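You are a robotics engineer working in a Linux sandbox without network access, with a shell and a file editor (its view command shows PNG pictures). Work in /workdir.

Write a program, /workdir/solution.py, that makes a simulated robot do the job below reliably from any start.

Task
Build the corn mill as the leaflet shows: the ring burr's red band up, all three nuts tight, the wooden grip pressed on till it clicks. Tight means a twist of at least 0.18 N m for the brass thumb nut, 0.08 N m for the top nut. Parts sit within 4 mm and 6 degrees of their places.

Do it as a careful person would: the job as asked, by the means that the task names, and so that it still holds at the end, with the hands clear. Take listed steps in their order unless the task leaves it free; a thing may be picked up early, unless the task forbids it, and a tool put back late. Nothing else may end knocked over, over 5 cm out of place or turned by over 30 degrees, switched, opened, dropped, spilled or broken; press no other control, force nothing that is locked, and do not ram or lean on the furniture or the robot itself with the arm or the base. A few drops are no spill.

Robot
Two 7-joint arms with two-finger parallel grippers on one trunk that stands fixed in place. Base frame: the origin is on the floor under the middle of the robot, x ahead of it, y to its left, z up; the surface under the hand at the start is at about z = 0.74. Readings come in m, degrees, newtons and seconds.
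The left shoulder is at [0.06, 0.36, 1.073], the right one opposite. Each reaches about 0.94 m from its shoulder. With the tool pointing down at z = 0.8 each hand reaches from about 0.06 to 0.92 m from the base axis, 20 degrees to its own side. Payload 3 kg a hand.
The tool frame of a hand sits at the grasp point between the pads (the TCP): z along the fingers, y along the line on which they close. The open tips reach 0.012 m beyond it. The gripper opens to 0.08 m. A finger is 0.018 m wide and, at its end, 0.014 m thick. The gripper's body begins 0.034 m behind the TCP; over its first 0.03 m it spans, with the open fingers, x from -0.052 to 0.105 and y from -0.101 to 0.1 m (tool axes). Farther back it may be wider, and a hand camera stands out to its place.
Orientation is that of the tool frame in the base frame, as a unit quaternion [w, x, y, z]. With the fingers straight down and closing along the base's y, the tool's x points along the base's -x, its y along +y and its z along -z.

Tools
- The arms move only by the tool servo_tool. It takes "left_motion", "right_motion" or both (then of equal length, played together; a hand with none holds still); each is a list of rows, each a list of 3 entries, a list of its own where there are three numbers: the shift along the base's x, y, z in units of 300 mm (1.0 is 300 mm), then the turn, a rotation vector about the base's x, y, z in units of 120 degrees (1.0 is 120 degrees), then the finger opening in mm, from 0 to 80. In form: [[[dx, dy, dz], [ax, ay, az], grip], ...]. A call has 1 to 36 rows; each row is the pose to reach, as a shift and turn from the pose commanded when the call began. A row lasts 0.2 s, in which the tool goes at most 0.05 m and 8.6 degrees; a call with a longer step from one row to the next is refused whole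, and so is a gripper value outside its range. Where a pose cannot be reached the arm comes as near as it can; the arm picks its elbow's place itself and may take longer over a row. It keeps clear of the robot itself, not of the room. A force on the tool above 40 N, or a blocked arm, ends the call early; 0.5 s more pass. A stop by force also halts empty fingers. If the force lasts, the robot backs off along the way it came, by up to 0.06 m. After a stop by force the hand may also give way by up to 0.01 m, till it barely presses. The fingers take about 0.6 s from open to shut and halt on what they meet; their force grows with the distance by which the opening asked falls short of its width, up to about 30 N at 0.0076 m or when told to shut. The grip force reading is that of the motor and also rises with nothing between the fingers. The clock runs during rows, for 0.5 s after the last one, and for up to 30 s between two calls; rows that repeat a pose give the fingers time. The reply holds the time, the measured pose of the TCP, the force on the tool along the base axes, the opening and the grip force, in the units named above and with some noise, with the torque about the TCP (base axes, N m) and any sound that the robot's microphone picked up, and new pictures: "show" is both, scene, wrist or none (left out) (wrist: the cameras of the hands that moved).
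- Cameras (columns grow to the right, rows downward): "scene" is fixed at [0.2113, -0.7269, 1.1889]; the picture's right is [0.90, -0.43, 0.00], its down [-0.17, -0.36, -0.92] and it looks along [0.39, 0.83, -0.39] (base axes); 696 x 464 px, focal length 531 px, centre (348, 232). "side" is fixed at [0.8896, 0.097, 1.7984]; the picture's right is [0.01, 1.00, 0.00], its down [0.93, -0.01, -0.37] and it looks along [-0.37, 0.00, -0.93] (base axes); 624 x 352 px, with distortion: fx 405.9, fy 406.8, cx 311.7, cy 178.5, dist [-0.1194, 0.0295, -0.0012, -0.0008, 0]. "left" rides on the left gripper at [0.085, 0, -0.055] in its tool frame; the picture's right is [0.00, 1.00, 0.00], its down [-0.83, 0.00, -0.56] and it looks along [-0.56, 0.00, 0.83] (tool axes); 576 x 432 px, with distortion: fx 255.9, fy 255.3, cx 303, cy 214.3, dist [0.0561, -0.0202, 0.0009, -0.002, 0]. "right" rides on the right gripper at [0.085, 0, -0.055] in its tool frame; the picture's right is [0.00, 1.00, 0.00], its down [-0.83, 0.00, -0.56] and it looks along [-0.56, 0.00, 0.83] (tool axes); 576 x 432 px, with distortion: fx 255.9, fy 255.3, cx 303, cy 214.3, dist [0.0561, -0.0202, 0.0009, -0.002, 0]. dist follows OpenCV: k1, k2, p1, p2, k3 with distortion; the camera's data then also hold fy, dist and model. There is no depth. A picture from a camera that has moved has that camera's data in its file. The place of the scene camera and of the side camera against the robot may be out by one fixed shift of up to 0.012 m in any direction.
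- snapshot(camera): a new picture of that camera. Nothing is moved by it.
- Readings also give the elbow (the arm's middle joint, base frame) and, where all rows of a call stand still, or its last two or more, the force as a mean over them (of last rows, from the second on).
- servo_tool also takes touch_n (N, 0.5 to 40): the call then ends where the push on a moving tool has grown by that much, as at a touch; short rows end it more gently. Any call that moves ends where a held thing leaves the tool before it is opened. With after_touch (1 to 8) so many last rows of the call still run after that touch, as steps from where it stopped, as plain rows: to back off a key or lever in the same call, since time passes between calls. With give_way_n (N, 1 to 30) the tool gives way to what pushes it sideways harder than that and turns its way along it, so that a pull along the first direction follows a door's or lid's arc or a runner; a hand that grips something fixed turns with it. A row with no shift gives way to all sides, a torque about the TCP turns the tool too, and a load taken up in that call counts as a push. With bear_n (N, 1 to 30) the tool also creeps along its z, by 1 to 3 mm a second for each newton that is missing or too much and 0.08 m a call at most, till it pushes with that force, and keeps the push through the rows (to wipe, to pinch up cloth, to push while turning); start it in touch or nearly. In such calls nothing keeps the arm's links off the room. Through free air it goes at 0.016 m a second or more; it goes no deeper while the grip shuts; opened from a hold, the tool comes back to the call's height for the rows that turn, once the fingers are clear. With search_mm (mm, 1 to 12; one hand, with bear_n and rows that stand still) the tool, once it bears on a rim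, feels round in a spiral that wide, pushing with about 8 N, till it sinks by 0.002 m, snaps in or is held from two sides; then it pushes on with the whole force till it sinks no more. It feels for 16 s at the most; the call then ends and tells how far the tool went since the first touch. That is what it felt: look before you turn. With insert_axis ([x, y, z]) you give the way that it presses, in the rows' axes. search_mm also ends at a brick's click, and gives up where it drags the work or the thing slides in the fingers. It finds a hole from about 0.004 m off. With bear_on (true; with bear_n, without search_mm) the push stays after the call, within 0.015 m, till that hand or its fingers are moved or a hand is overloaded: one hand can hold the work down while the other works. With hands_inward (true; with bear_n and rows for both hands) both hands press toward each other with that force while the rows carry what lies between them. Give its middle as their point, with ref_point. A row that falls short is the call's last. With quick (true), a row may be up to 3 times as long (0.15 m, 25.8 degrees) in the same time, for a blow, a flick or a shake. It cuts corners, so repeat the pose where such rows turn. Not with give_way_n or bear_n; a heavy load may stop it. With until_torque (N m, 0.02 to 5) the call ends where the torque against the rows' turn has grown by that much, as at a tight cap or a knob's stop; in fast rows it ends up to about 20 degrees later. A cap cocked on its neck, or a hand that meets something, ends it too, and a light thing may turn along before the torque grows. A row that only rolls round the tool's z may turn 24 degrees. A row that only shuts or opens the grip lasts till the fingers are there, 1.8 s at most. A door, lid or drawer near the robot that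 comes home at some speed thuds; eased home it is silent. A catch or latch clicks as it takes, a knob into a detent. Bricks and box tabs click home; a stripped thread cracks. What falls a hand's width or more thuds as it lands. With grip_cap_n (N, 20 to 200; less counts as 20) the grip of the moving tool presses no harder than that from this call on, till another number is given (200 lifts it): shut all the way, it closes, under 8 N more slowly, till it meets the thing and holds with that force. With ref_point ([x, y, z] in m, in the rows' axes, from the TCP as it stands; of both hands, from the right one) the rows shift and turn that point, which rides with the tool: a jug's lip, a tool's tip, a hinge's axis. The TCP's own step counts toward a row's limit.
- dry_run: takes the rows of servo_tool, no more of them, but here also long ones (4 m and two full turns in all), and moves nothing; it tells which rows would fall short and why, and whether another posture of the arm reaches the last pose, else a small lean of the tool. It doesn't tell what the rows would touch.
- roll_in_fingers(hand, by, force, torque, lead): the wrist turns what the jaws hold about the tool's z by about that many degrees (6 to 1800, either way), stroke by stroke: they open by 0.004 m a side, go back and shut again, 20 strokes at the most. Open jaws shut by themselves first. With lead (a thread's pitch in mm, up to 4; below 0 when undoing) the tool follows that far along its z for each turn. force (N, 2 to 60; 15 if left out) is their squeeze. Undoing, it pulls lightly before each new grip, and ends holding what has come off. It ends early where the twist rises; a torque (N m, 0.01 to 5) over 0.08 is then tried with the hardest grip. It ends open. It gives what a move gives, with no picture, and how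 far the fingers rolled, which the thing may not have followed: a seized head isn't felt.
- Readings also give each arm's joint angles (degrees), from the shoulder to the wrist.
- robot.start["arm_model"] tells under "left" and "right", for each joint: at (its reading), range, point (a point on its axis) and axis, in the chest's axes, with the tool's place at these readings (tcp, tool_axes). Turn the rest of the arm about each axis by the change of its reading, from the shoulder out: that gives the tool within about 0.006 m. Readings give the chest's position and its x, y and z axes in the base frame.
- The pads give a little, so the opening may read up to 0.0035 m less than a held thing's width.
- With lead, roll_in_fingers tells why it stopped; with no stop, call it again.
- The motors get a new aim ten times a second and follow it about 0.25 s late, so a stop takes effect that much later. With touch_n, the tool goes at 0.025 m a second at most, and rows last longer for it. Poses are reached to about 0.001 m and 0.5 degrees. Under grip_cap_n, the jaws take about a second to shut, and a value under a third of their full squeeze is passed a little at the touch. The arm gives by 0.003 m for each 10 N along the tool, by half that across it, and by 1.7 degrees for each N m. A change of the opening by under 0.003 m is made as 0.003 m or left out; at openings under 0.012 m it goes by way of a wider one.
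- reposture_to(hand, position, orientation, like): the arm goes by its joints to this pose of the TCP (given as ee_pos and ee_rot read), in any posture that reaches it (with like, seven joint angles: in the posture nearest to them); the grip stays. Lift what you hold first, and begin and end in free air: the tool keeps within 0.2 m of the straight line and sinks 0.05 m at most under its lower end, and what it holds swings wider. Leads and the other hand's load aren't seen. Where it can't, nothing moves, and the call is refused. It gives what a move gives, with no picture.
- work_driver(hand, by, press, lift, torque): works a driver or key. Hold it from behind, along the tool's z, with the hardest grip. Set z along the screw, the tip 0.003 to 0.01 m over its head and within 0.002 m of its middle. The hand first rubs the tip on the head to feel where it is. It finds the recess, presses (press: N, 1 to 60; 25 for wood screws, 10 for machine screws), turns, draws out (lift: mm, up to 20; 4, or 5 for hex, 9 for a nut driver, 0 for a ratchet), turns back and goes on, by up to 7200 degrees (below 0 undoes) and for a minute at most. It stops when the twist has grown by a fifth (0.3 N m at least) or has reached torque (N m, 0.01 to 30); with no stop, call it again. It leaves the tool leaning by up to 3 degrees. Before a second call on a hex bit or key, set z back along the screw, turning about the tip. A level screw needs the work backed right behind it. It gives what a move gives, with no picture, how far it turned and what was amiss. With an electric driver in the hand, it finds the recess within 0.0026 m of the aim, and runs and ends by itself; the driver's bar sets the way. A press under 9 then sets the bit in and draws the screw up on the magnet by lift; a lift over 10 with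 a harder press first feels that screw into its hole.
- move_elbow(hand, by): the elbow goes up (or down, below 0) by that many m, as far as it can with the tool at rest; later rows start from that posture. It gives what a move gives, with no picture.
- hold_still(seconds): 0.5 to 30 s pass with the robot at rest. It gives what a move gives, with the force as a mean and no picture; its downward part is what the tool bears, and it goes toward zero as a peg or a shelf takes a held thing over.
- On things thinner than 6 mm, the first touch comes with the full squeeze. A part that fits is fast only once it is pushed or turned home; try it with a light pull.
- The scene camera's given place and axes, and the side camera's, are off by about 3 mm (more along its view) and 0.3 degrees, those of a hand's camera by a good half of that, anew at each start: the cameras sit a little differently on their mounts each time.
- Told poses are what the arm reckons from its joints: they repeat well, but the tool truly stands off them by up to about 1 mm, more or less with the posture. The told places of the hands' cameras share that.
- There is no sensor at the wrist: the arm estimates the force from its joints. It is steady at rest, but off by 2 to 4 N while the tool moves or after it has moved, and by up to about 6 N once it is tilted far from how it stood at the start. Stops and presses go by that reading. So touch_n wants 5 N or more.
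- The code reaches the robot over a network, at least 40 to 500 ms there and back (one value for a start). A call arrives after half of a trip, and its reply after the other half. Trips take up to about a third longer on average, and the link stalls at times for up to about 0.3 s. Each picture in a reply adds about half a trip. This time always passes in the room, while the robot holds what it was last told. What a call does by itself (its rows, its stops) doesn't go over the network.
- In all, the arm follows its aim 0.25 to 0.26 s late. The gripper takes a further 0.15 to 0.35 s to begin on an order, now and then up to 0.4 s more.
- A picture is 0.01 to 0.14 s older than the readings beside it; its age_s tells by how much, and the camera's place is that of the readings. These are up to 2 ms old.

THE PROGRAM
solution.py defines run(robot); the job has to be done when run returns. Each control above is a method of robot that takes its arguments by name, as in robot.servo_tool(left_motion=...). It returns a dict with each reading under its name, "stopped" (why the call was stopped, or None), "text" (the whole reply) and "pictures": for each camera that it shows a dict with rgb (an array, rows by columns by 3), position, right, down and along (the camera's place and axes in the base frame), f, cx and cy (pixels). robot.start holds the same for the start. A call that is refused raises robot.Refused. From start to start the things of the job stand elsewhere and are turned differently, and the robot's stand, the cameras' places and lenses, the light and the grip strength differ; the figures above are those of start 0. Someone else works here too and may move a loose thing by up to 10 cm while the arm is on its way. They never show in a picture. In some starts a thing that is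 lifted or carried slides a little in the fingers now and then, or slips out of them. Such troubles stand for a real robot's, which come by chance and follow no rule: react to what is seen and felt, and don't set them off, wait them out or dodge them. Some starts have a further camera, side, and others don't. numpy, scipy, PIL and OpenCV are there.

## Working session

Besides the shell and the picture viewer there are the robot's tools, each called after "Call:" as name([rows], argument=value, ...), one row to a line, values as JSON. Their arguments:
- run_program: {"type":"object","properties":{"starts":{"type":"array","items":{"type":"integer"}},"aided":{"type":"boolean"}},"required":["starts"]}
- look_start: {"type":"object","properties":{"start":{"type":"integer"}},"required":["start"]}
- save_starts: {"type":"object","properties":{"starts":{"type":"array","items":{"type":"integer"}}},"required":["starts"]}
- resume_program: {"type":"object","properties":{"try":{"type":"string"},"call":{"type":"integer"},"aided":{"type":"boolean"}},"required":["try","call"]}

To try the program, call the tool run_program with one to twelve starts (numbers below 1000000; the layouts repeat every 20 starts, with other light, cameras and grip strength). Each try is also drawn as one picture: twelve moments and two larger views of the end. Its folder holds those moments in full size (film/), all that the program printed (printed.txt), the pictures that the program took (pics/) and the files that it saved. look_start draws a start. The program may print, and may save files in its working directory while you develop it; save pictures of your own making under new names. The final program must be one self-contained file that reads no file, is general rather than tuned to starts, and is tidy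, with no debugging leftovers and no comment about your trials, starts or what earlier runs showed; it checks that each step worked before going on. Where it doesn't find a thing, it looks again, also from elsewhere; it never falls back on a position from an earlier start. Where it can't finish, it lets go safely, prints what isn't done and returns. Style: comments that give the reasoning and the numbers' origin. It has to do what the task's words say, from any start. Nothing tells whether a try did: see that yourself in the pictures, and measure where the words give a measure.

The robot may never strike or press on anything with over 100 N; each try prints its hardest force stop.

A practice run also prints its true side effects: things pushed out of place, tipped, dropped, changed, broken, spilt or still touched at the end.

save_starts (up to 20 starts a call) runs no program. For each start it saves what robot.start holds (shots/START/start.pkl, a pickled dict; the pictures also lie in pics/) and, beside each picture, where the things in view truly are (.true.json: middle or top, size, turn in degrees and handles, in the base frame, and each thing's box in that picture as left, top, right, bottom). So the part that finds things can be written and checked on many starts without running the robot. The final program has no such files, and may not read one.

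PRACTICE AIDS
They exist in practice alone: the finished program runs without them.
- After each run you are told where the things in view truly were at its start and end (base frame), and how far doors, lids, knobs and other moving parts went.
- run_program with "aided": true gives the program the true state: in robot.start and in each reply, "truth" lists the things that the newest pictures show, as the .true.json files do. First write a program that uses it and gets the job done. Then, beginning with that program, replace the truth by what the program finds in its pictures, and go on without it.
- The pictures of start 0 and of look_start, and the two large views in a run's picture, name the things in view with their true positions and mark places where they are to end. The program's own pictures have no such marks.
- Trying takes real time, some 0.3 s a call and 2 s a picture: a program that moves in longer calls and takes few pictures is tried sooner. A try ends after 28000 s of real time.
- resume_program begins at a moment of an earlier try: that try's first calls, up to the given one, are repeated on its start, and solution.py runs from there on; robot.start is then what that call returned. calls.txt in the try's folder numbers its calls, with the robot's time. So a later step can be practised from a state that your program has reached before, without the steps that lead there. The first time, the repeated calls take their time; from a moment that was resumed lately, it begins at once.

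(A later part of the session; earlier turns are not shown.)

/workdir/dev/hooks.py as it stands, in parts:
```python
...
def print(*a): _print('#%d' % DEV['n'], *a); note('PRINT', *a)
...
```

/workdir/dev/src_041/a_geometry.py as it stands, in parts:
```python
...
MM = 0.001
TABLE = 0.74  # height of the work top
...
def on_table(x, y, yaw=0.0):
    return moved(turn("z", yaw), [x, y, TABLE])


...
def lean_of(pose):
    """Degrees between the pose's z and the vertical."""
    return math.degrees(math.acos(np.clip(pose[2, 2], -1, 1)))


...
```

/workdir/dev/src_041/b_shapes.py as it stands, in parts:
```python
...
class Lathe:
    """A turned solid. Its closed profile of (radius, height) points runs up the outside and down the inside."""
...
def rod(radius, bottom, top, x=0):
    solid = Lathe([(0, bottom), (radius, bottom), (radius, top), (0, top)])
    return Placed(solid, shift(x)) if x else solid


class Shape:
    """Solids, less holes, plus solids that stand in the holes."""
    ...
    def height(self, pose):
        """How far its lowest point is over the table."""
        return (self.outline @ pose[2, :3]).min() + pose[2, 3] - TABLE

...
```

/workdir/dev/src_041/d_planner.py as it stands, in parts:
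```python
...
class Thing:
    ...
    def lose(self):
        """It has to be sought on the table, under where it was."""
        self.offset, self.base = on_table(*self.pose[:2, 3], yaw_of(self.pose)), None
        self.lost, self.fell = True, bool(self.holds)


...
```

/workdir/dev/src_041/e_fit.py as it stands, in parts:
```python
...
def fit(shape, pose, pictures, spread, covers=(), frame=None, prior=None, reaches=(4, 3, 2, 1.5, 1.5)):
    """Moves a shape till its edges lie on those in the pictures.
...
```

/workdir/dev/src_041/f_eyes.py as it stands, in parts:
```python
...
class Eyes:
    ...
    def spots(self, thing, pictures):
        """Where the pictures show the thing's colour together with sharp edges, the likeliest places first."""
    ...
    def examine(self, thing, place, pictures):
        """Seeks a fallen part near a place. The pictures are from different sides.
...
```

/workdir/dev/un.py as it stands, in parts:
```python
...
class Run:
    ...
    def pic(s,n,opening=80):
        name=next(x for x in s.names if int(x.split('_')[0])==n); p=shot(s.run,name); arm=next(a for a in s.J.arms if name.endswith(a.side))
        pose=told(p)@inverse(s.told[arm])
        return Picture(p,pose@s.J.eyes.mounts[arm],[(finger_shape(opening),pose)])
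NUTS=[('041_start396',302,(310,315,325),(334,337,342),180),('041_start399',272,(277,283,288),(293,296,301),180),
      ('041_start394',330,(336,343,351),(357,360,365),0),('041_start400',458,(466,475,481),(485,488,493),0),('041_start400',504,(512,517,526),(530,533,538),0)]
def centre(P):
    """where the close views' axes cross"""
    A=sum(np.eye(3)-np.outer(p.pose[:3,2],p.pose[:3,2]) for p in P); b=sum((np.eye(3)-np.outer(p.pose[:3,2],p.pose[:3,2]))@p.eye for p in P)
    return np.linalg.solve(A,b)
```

```bash
cd /workdir/dev; cat > t43.py <<'E'
from un import *
SOL.THUMB_NUT=NUT=Shape([Lathe([(4.6, 0), (7.9, 0), (7.9, 4.5), (12.6, 4.5), (12, 14.8), (3.4, 14.8), (3.4, 1.5)])])
BOSS,WHEEL=Shape([rod(7.9,0,4.5)]),Shape([rod(12.6,5.8,14.8)])
BOSS2=Shape([Lathe([(4.6,0),(7.9,0),(7.9,4.5),(4.6,4.5)])])
for run,far,close,near,lean in NUTS:
    R=Run(run); J=R.J; P=[R.pic(n) for n in close]+[R.pic(far)]; part=J.thumb_nuts[0]; c=centre(P[:3]); c[2]=TABLE+0.0074
    part.pose=on_table(*c[:2]); part.lose()
    spot=min(J.eyes.spots(part,P[:1]),key=lambda s:np.linalg.norm(s-c))
    M=[]; m0=J.eyes.merit
    def merit(t,p,f): v=m0(t,p,f); M.append((v,f)); return v
    J.eyes.merit=merit
    J.eyes.examine(part,spot,P)
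    print(run,'true',lean,'->','LOST' if part.lost else 'lean %.0f'%lean_of(part.pose))
    for v,f in M[11:-1]:
        b=fit(BOSS,f.pose,P,(0.5,0.5,1,0,0,0),[(WHEEL,f.pose)],reaches=(2,1.5))
        print('    merit %.2f sup %.2f pts %d lean %.0f h %.1f'%(v,f.support,f.points,lean_of(f.pose),part.shape.height(f.pose)/MM),' boss %.2f/%d'%(b.support,b.points))
E
python t43.py
```

```text
041_start396 true 180 -> lean 0
    merit 0.67 sup 0.66 pts 221 lean 2 h -5.3  boss 0.00/0
    merit 0.67 sup 0.66 pts 223 lean 1 h -5.1  boss 0.00/0
    merit 0.67 sup 0.66 pts 223 lean 3 h -5.2  boss 0.00/0
    merit 0.44 sup 0.52 pts 220 lean 23 h -6.0  boss 0.94/1
    merit 0.40 sup 0.45 pts 220 lean 37 h -4.9  boss 0.57/11
    merit 0.22 sup 0.34 pts 224 lean 77 h -7.5  boss 0.37/51
    merit 0.57 sup 0.57 pts 377 lean 178 h -2.1  boss 0.41/118
    merit 0.57 sup 0.57 pts 372 lean 176 h -2.4  boss 0.40/116
    merit 0.57 sup 0.57 pts 376 lean 177 h -2.1  boss 0.41/117
    merit 0.58 sup 0.58 pts 373 lean 177 h -2.2  boss 0.41/118
    merit 0.58 sup 0.58 pts 376 lean 177 h -2.0  boss 0.40/119
    merit 0.64 sup 0.64 pts 224 lean 1 h -5.3  boss 0.00/0
    merit 0.53 sup 0.47 pts 226 lean 1 h -0.0  boss 0.00/0
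    merit 0.57 sup 0.57 pts 377 lean 178 h -2.1  boss 0.40/118
    merit 0.50 sup 0.50 pts 378 lean 178 h -0.1  boss 0.37/118
041_start399 true 180 -> lean 0
    merit 0.67 sup 0.66 pts 216 lean 2 h -5.1  boss 0.00/0
    merit 0.68 sup 0.67 pts 216 lean 3 h -5.1  boss 0.00/0
    merit 0.66 sup 0.66 pts 212 lean 7 h -5.4  boss 0.00/0
    merit 0.64 sup 0.64 pts 217 lean 11 h -5.6  boss 0.00/0
    merit 0.30 sup 0.30 pts 216 lean 66 h -1.4  boss 0.32/40
    merit 0.23 sup 0.41 pts 205 lean 52 h -9.6  boss 0.68/14
    merit 0.62 sup 0.62 pts 369 lean 178 h -1.8  boss 0.45/115
    merit 0.61 sup 0.61 pts 369 lean 179 h -1.6  boss 0.44/116
    merit 0.63 sup 0.63 pts 367 lean 178 h -1.7  boss 0.45/114
    merit 0.61 sup 0.61 pts 369 lean 179 h -1.6  boss 0.43/111
    merit 0.63 sup 0.63 pts 364 lean 178 h -1.5  boss 0.46/112
    merit 0.67 sup 0.66 pts 221 lean 4 h -5.3  boss 0.00/0
    merit 0.45 sup 0.39 pts 219 lean 4 h -0.0  boss 0.00/0
    merit 0.62 sup 0.62 pts 370 lean 178 h -1.6  boss 0.45/114
    merit 0.54 sup 0.54 pts 369 lean 178 h -0.1  boss 0.42/113
041_start394 true 0 -> lean 0
    merit 0.70 sup 0.64 pts 238 lean 3 h 0.4  boss 0.00/0
    merit 0.54 sup 0.55 pts 232 lean 16 h -4.0  boss 0.72/5
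    merit 0.69 sup 0.63 pts 238 lean 6 h -0.1  boss 0.00/0
    merit 0.65 sup 0.59 pts 233 lean 12 h -3.5  boss 0.71/4
    merit 0.52 sup 0.52 pts 232 lean 18 h -3.5  boss 0.60/7
    merit 0.46 sup 0.46 pts 234 lean 27 h -2.1  boss 0.10/8
    merit 0.32 sup 0.32 pts 363 lean 158 h -3.0  boss 0.03/111
    merit 0.31 sup 0.31 pts 360 lean 152 h -0.5  boss 0.23/114
    merit 0.34 sup 0.34 pts 365 lean 165 h -1.9  boss 0.06/114
    merit 0.36 sup 0.36 pts 371 lean 166 h -1.5  boss 0.06/116
    merit 0.36 sup 0.36 pts 388 lean 176 h 2.6  boss 0.05/121
    merit 0.70 sup 0.64 pts 234 lean 3 h 0.2  boss 0.00/0
    merit 0.68 sup 0.62 pts 233 lean 3 h -0.0  boss 0.00/0
    merit 0.37 sup 0.37 pts 386 lean 175 h 2.0  boss 0.03/123
    merit 0.36 sup 0.36 pts 384 lean 175 h 0.0  boss 0.05/115
041_start400 true 0 -> lean 0
    merit 0.66 sup 0.60 pts 229 lean 1 h 2.7  boss 0.00/0
    merit 0.56 sup 0.56 pts 227 lean 19 h -1.1  boss 0.00/0
    merit 0.66 sup 0.60 pts 226 lean 3 h -1.2  boss 0.00/0
    merit 0.65 sup 0.59 pts 225 lean 2 h -1.0  boss 0.00/0
    merit 0.64 sup 0.58 pts 225 lean 5 h -1.3  boss 0.00/0
    merit 0.44 sup 0.44 pts 227 lean 38 h 0.5  boss 0.82/9
    merit 0.32 sup 0.32 pts 352 lean 145 h 2.4  boss 0.18/114
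    merit 0.36 sup 0.36 pts 372 lean 158 h 0.5  boss 0.10/118
    merit 0.33 sup 0.33 pts 355 lean 144 h 2.6  boss 0.18/113
    merit 0.38 sup 0.38 pts 385 lean 179 h 3.2  boss 0.05/117
    merit 0.36 sup 0.36 pts 378 lean 177 h 3.0  boss 0.05/116
    merit 0.66 sup 0.60 pts 228 lean 3 h -1.3  boss 0.00/0
    merit 0.63 sup 0.57 pts 229 lean 3 h -0.1  boss 0.00/0
    merit 0.37 sup 0.37 pts 380 lean 175 h 2.9  boss 0.04/117
    merit 0.33 sup 0.33 pts 371 lean 175 h 0.0  boss 0.05/117
041_start400 true 0 -> lean 0
    merit 0.65 sup 0.59 pts 232 lean 1 h 2.5  boss 0.00/0
    merit 0.63 sup 0.57 pts 236 lean 3 h 2.3  boss 0.00/0
    merit 0.64 sup 0.58 pts 233 lean 2 h 2.2  boss 0.00/0
    merit 0.64 sup 0.58 pts 233 lean 3 h 2.3  boss 0.00/0
    merit 0.61 sup 0.55 pts 232 lean 6 h 2.1  boss 0.00/0
    merit 0.42 sup 0.42 pts 221 lean 50 h 0.9  boss 0.63/18
    merit 0.11 sup 0.22 pts 280 lean 113 h -7.1  boss 0.17/93
    merit 0.35 sup 0.35 pts 375 lean 173 h 3.6  boss 0.11/118
    merit 0.37 sup 0.37 pts 376 lean 175 h 3.7  boss 0.10/120
    merit 0.35 sup 0.35 pts 377 lean 177 h 3.9  boss 0.10/119
    merit 0.37 sup 0.37 pts 373 lean 175 h 4.1  boss 0.11/125
    merit 0.65 sup 0.59 pts 233 lean 2 h 2.4  boss 0.00/0
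    merit 0.57 sup 0.51 pts 231 lean 2 h 0.0  boss 0.00/0
    merit 0.36 sup 0.36 pts 371 lean 174 h 3.7  boss 0.10/118
    merit 0.34 sup 0.34 pts 374 lean 174 h 0.0  boss 0.06/116
```

```bash
cd /workdir; ls; ls dev | head -100; wc -l src/*.py; cat dev/build.sh; cat dev/hooks.py
```

```text
__pycache__
all_true.txt
dev
notes.txt
pics
proto
runs
shots
solution.py
src
start0
v
band.py
base.py
bodyfits.pkl
build.sh
cam.py
collect.py
cover.py
drops.py
e1.py
e2.py
e3.py
e4.py
e5.py
e6.py
ed.py
exam.py
exp.py
exp_cling.py
exp_drop.py
exp_edge.py
exp_right.py
exp_slip.py
hooks.py
kin.py
last.txt
layouts.pkl
lib.py
logs.py
mock.py
mont.py
mounts.pkl
n.py
nut.py
pad.py
re2.py
refine.py
replay.py
resume.txt
rk.py
short.py
slips.txt
slipstat.py
solution_041.py
sp0.py
sp1.py
sp2.py
sp3.py
sp_poses.pkl
src_023
src_024
src_028
src_034
src_040
src_041
surveys.py
sv2.py
t1.py
t10.py
t11.py
t12.py
t13.py
t14.py
t15.py
t16.py
t17.py
t18.py
t19.py
t2.py
t20.py
t21.py
t22.py
t23.py
t24.py
t25.py
t26.py
t27.py
t28.py
t29.py
t3.py
t30.py
t31.py
t32.py
t33.py
t4.py
t40.py
t41.py
t42.py
t43.py
t5.py
t6.py
t7.py
t8.py
t9.py
t_a.py
t_e.py
t_exam.py
t_exam2.py
t_load.py
top.py
un.py
   109 src/a_geometry.py
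   275 src/b_shapes.py
   265 src/c_arms.py
   274 src/d_planner.py
   254 src/e_fit.py
   326 src/f_eyes.py
   427 src/g_porter.py
   436 src/h_job.py
  2366 total
#!/bin/sh
cd /workdir
cat src/*.py > solution.py
[ "$1" = dev ] && cat dev/hooks.py >> solution.py
python -m py_compile solution.py && wc -l solution.py


# ---------------------------------------------------------------- development hooks (not in the final program)
import io, os, pickle, sys, time, traceback
np.set_printoptions(suppress=True, precision=1, linewidth=220, floatmode='fixed')
NOTE = open('notes.txt', 'w')
_print = print
def note(*a): _print(*a, file=NOTE, flush=True)
def print(*a): _print('#%d' % DEV['n'], *a); note('PRINT', *a)
DEV = dict(n=0, job=None, truth=[], step=0, picture=None)
SHAPE_NAMES = {id(v): k for k, v in list(globals().items()) if isinstance(v, Shape)}
TRUE_NAME = {'drawer': 'meal drawer', 'hopper': 'copper hopper', 'thumb nut': 'brass thumb nut', 'grip': 'wooden grip', 'leaflet': 'mill leaflet'}
TRUE_OFFSET = {'mill body': shift(0, 22.5), 'meal drawer': shift(0, -33), 'crank': shift(-38), 'mill leaflet': shift(0, -96.5)}

class Saver(pickle.Pickler):
    def persistent_id(self, o):
        if isinstance(o, Shape): return 'shape:' + SHAPE_NAMES[id(o)]
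        if isinstance(o, Spy): return 'robot'
        if isinstance(o, type) and o.__name__ in ('Job', 'Arm', 'Thing', 'Hold', 'Eyes', 'Planner', 'Kinematics', 'Seat'): return 'shape:' + o.__name__
        if isinstance(o, dict) and o is DEV['job'].arms[0].readings.get('pictures'): return 'none'
def freeze(job):
    b = io.BytesIO(); Saver(b).dump(job); return b.getvalue()
def thaw(data, robot):
    class Loader(pickle.Unpickler):
        def persistent_load(self, key): return robot if key == 'robot' else None if key == 'none' else globals()[key[6:]]
    return Loader(io.BytesIO(data)).load()
def stack_names():
    return '>'.join(f.name for f in traceback.extract_stack() if f.filename == traceback.extract_stack()[-1].filename and f.name not in (
        'call', 'servo', 'attempt', 'move', 'put', 'run', 'spied', 'record', 'stack_names', 'wrapped', 'logged', 'stay', 'shoot', '<genexpr>', 'step_logged', 'hop'))
def body_frame():
    mill = DEV['job'].mill
    return np.eye(4) if mill.pose is None else inverse(mill.pose)

class Spy:
    def __init__(self, robot): self.robot, self.start, self.Refused = robot, robot.start, robot.Refused
    def __getattr__(self, control):
        def spied(**a):
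            side = a.get('hand') or a.get('camera') or ('left' if 'left_motion' in a else 'right' if 'right_motion' in a else None)
            try: r = getattr(self.robot, control)(**a)
            except self.Refused as e:
                note('REFUSED', control, side, stack_names(), e); raise
            DEV['n'] += 1
            try: record(side, a, {**DEV['job'].arms[0].readings, 'truth': None, 'pictures': None, **r})
            except Exception: note('HOOK', traceback.format_exc())
            return r
        def record(side, a, r):
            if r.get('truth') and r['pictures']: DEV['truth'] = r['truth']
            if control == 'hold_still' and a['seconds'] == 0.5: return r
            B = body_frame(); line = '#%d t%.0f %s %s' % (DEV['n'], r['t'], control[:4], stack_names())
            if side in ('left', 'right'):
                R = Rotation.from_quat(np.roll(r[side + '_ee_rot'], -1)).as_matrix(); Rb = B[:3, :3] @ R
                line += ' %s p%s yaw %.0f lean %.0f F%s w%.1f' % (side[0], apply(B, np.array(r[side + '_ee_pos'])) / MM, math.degrees(math.atan2(-Rb[0, 1], Rb[1, 1])), math.degrees(math.acos(min(1, -R[2, 2]))),
                        B[:3, :3] @ r[side + '_contact_force'], r[side + '_gripper_width'] / MM)
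                if control[:4] in ('repo', 'roll'): line += ' q%s' % np.round(r[side + '_joint angles']).astype(int)
            opts = {k: v for k, v in a.items() if 'motion' not in k and k not in ('hand', 'position', 'orientation', 'like', 'camera', 'insert_axis')}
            extra = [l.replace("the force on the tool changed by as much as was asked; the commanded pose now lies on the row's line, as far along as the tool got", 'TOUCH')
                     for l in r['text'].split('\n') if l and not l.startswith(('t:', 'chest', 'left_', 'right_', 'left joints', 'right joints', 'truth'))]
            note(line, opts or '', extra or '')
            if control == 'snapshot':
                pic = dict(r['pictures'][side]); pic['png'] = cv2.imencode('.png', pic.pop('rgb'))[1]
                with open('log.pkl', 'ab') as f:
                    pickle.dump(dict(n=DEV['n'], where=stack_names(), hand=side, pic=pic, truth=r.get('truth'), job=freeze(DEV['job'])), f)
            return r
        return spied

def versus(thing, pose=None):
    """belief in the body's frame, and its error against the truth"""
    pose = thing.pose if pose is None else pose
    if pose is None: return '%s ?' % thing.name
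    P = body_frame() @ pose if thing is not DEV['job'].mill else pose
    text = '%s%s %s yaw %.1f lean %.1f' % (thing.name, ' LOST' if thing.lost else '', P[:3, 3] / MM, yaw_of(P), lean_of(P))
    ts = [t for t in DEV['truth'] if t['name'] == TRUE_NAME.get(thing.name, thing.name)]
    if ts:
        t = min(ts, key=lambda t: np.linalg.norm(np.array(t['centre']) - pose[:3, 3]))
        T = moved(turn('z', t['yaw']), [*t['centre'][:2], t['foot_top_z'][0]]) @ TRUE_OFFSET.get(t['name'], np.eye(4))
        mid = np.array([0, 0, thing.shape.middle[2]])
        e = body_frame()[:3, :3] @ (apply(pose, mid) - apply(T, mid)) / MM
        text += ' ERR%s%s' % (e, '!!' if np.linalg.norm(e) > 3 else '')
        if thing.symmetry: text += ' dyaw %.1f' % wrap(yaw_of(pose) - t['yaw'], thing.symmetry)
        if t.get('tilt', 0) > 1.5: text += ' truetilt %.0f' % t['tilt']
        if 'nut' in thing.name or thing.name in ('spindle', 'crank'): text += ' trueyaw %.1f' % t['yaw']
    return text
def watch(name):
    inner = getattr(Eyes, name)
    def wrapped(self, thing, *a, **k):
        t0 = time.process_time(); DEV['supports'] = outer = DEV.get('supports', []); DEV['supports'] = mine = []
        try:
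            r = inner(self, thing, *a, **k); return r
        finally:
            DEV['supports'] = outer + mine if len(traceback.extract_stack()) and stack_names().endswith(('measure_mill', 'review')) else []
            if not stack_names().endswith('measure_mill'):
                r = locals().get('r')
                note('     ', name, versus(thing, r.pose if isinstance(r, Fit) else None), 'sup', ' '.join(mine[-4:]), '(%.1fs)' % (time.process_time() - t0))
    setattr(Eyes, name, wrapped)
for _n in ('confirm', 'measure_mill', 'measure_pin', 'measure_load', 'measure_rise', 'measure_crank'): watch(_n)
_fit = fit
def fit(*a, **k):
    r = _fit(*a, **k); DEV.setdefault('supports', []).append('%.2f/%d' % (r.support, r.points)); return r
_search = Eyes.search
def search(self, wanted, pictures):
    t0 = time.process_time(); _search(self, wanted, pictures)
    for t in wanted: note('      search', versus(t))
    note('      search took %.0fs' % (time.process_time() - t0))
Eyes.search = search
_surround = Porter.surround
def logged(self, part, plan):
    note('  PLAN', part.name, plan.pick.arm.side, 'hold', ([*part.holds, *part.slides, plan.hold]).index(plan.hold), 'cost %.1f' % plan.cost)
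    _surround(self, part, plan)
Porter.surround = logged

_examine = Eyes.examine
def examine(self, thing, place, pictures):
    t0 = time.process_time(); DEV['supports'] = []; _examine(self, thing, place, pictures)
    note('      examine', place / MM, versus(thing), 'fell', thing.fell, DEV['supports'], '(%.0fs)' % (time.process_time() - t0))
Eyes.examine = examine

def run(robot):
    robot = Spy(robot); first = 0
    if robot.start['t'] > 1:
        spec = open('/workdir/dev/resume.txt').read().split()
        state = pickle.load(open('/workdir/runs/%s/state_%s.pkl' % tuple(spec[:2]), 'rb'))
        job = thaw(state['job'], robot); first = state['step']; DEV['n'] = int(spec[1]); last = int(spec[2]) if len(spec) > 2 else 99
        job.arms[0].readings.update(robot.start)
    else:
        job = Job(robot); last = int(open('/workdir/dev/last.txt').read()) if os.path.exists('/workdir/dev/last.txt') else 99
        with open('log.pkl', 'ab') as f: pickle.dump(dict(n=0, where='start', start={k: v for k, v in robot.start.items()}), f)
    DEV['job'] = job; DEV['truth'] = robot.start.get('truth', [])
    if first and any(t.lost for t in job.things):
        for t in job.things: t.fell = t.fell or t.lost and bool(t.holds)
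        job.recover()
    steps = list(job.steps())
    for number, (name, step) in list(enumerate(steps))[first:last + 1]:
        note('==== STEP %d %s at call %d cpu %.0f' % (number, name, DEV['n'], time.process_time()))
        DEV['step'] = number
        pickle.dump(dict(job=freeze(job), step=number), open('state_%d.pkl' % DEV['n'], 'wb'))
        if trouble := job.attempt(step):
            print(f"Stopped, as {trouble}. Not done: {', '.join(name for name, _ in steps[number:])}.")
            break
    else:
        print("The mill is built.")
    job.clear_hands()
    note('==== END cpu %.0f' % time.process_time())
```

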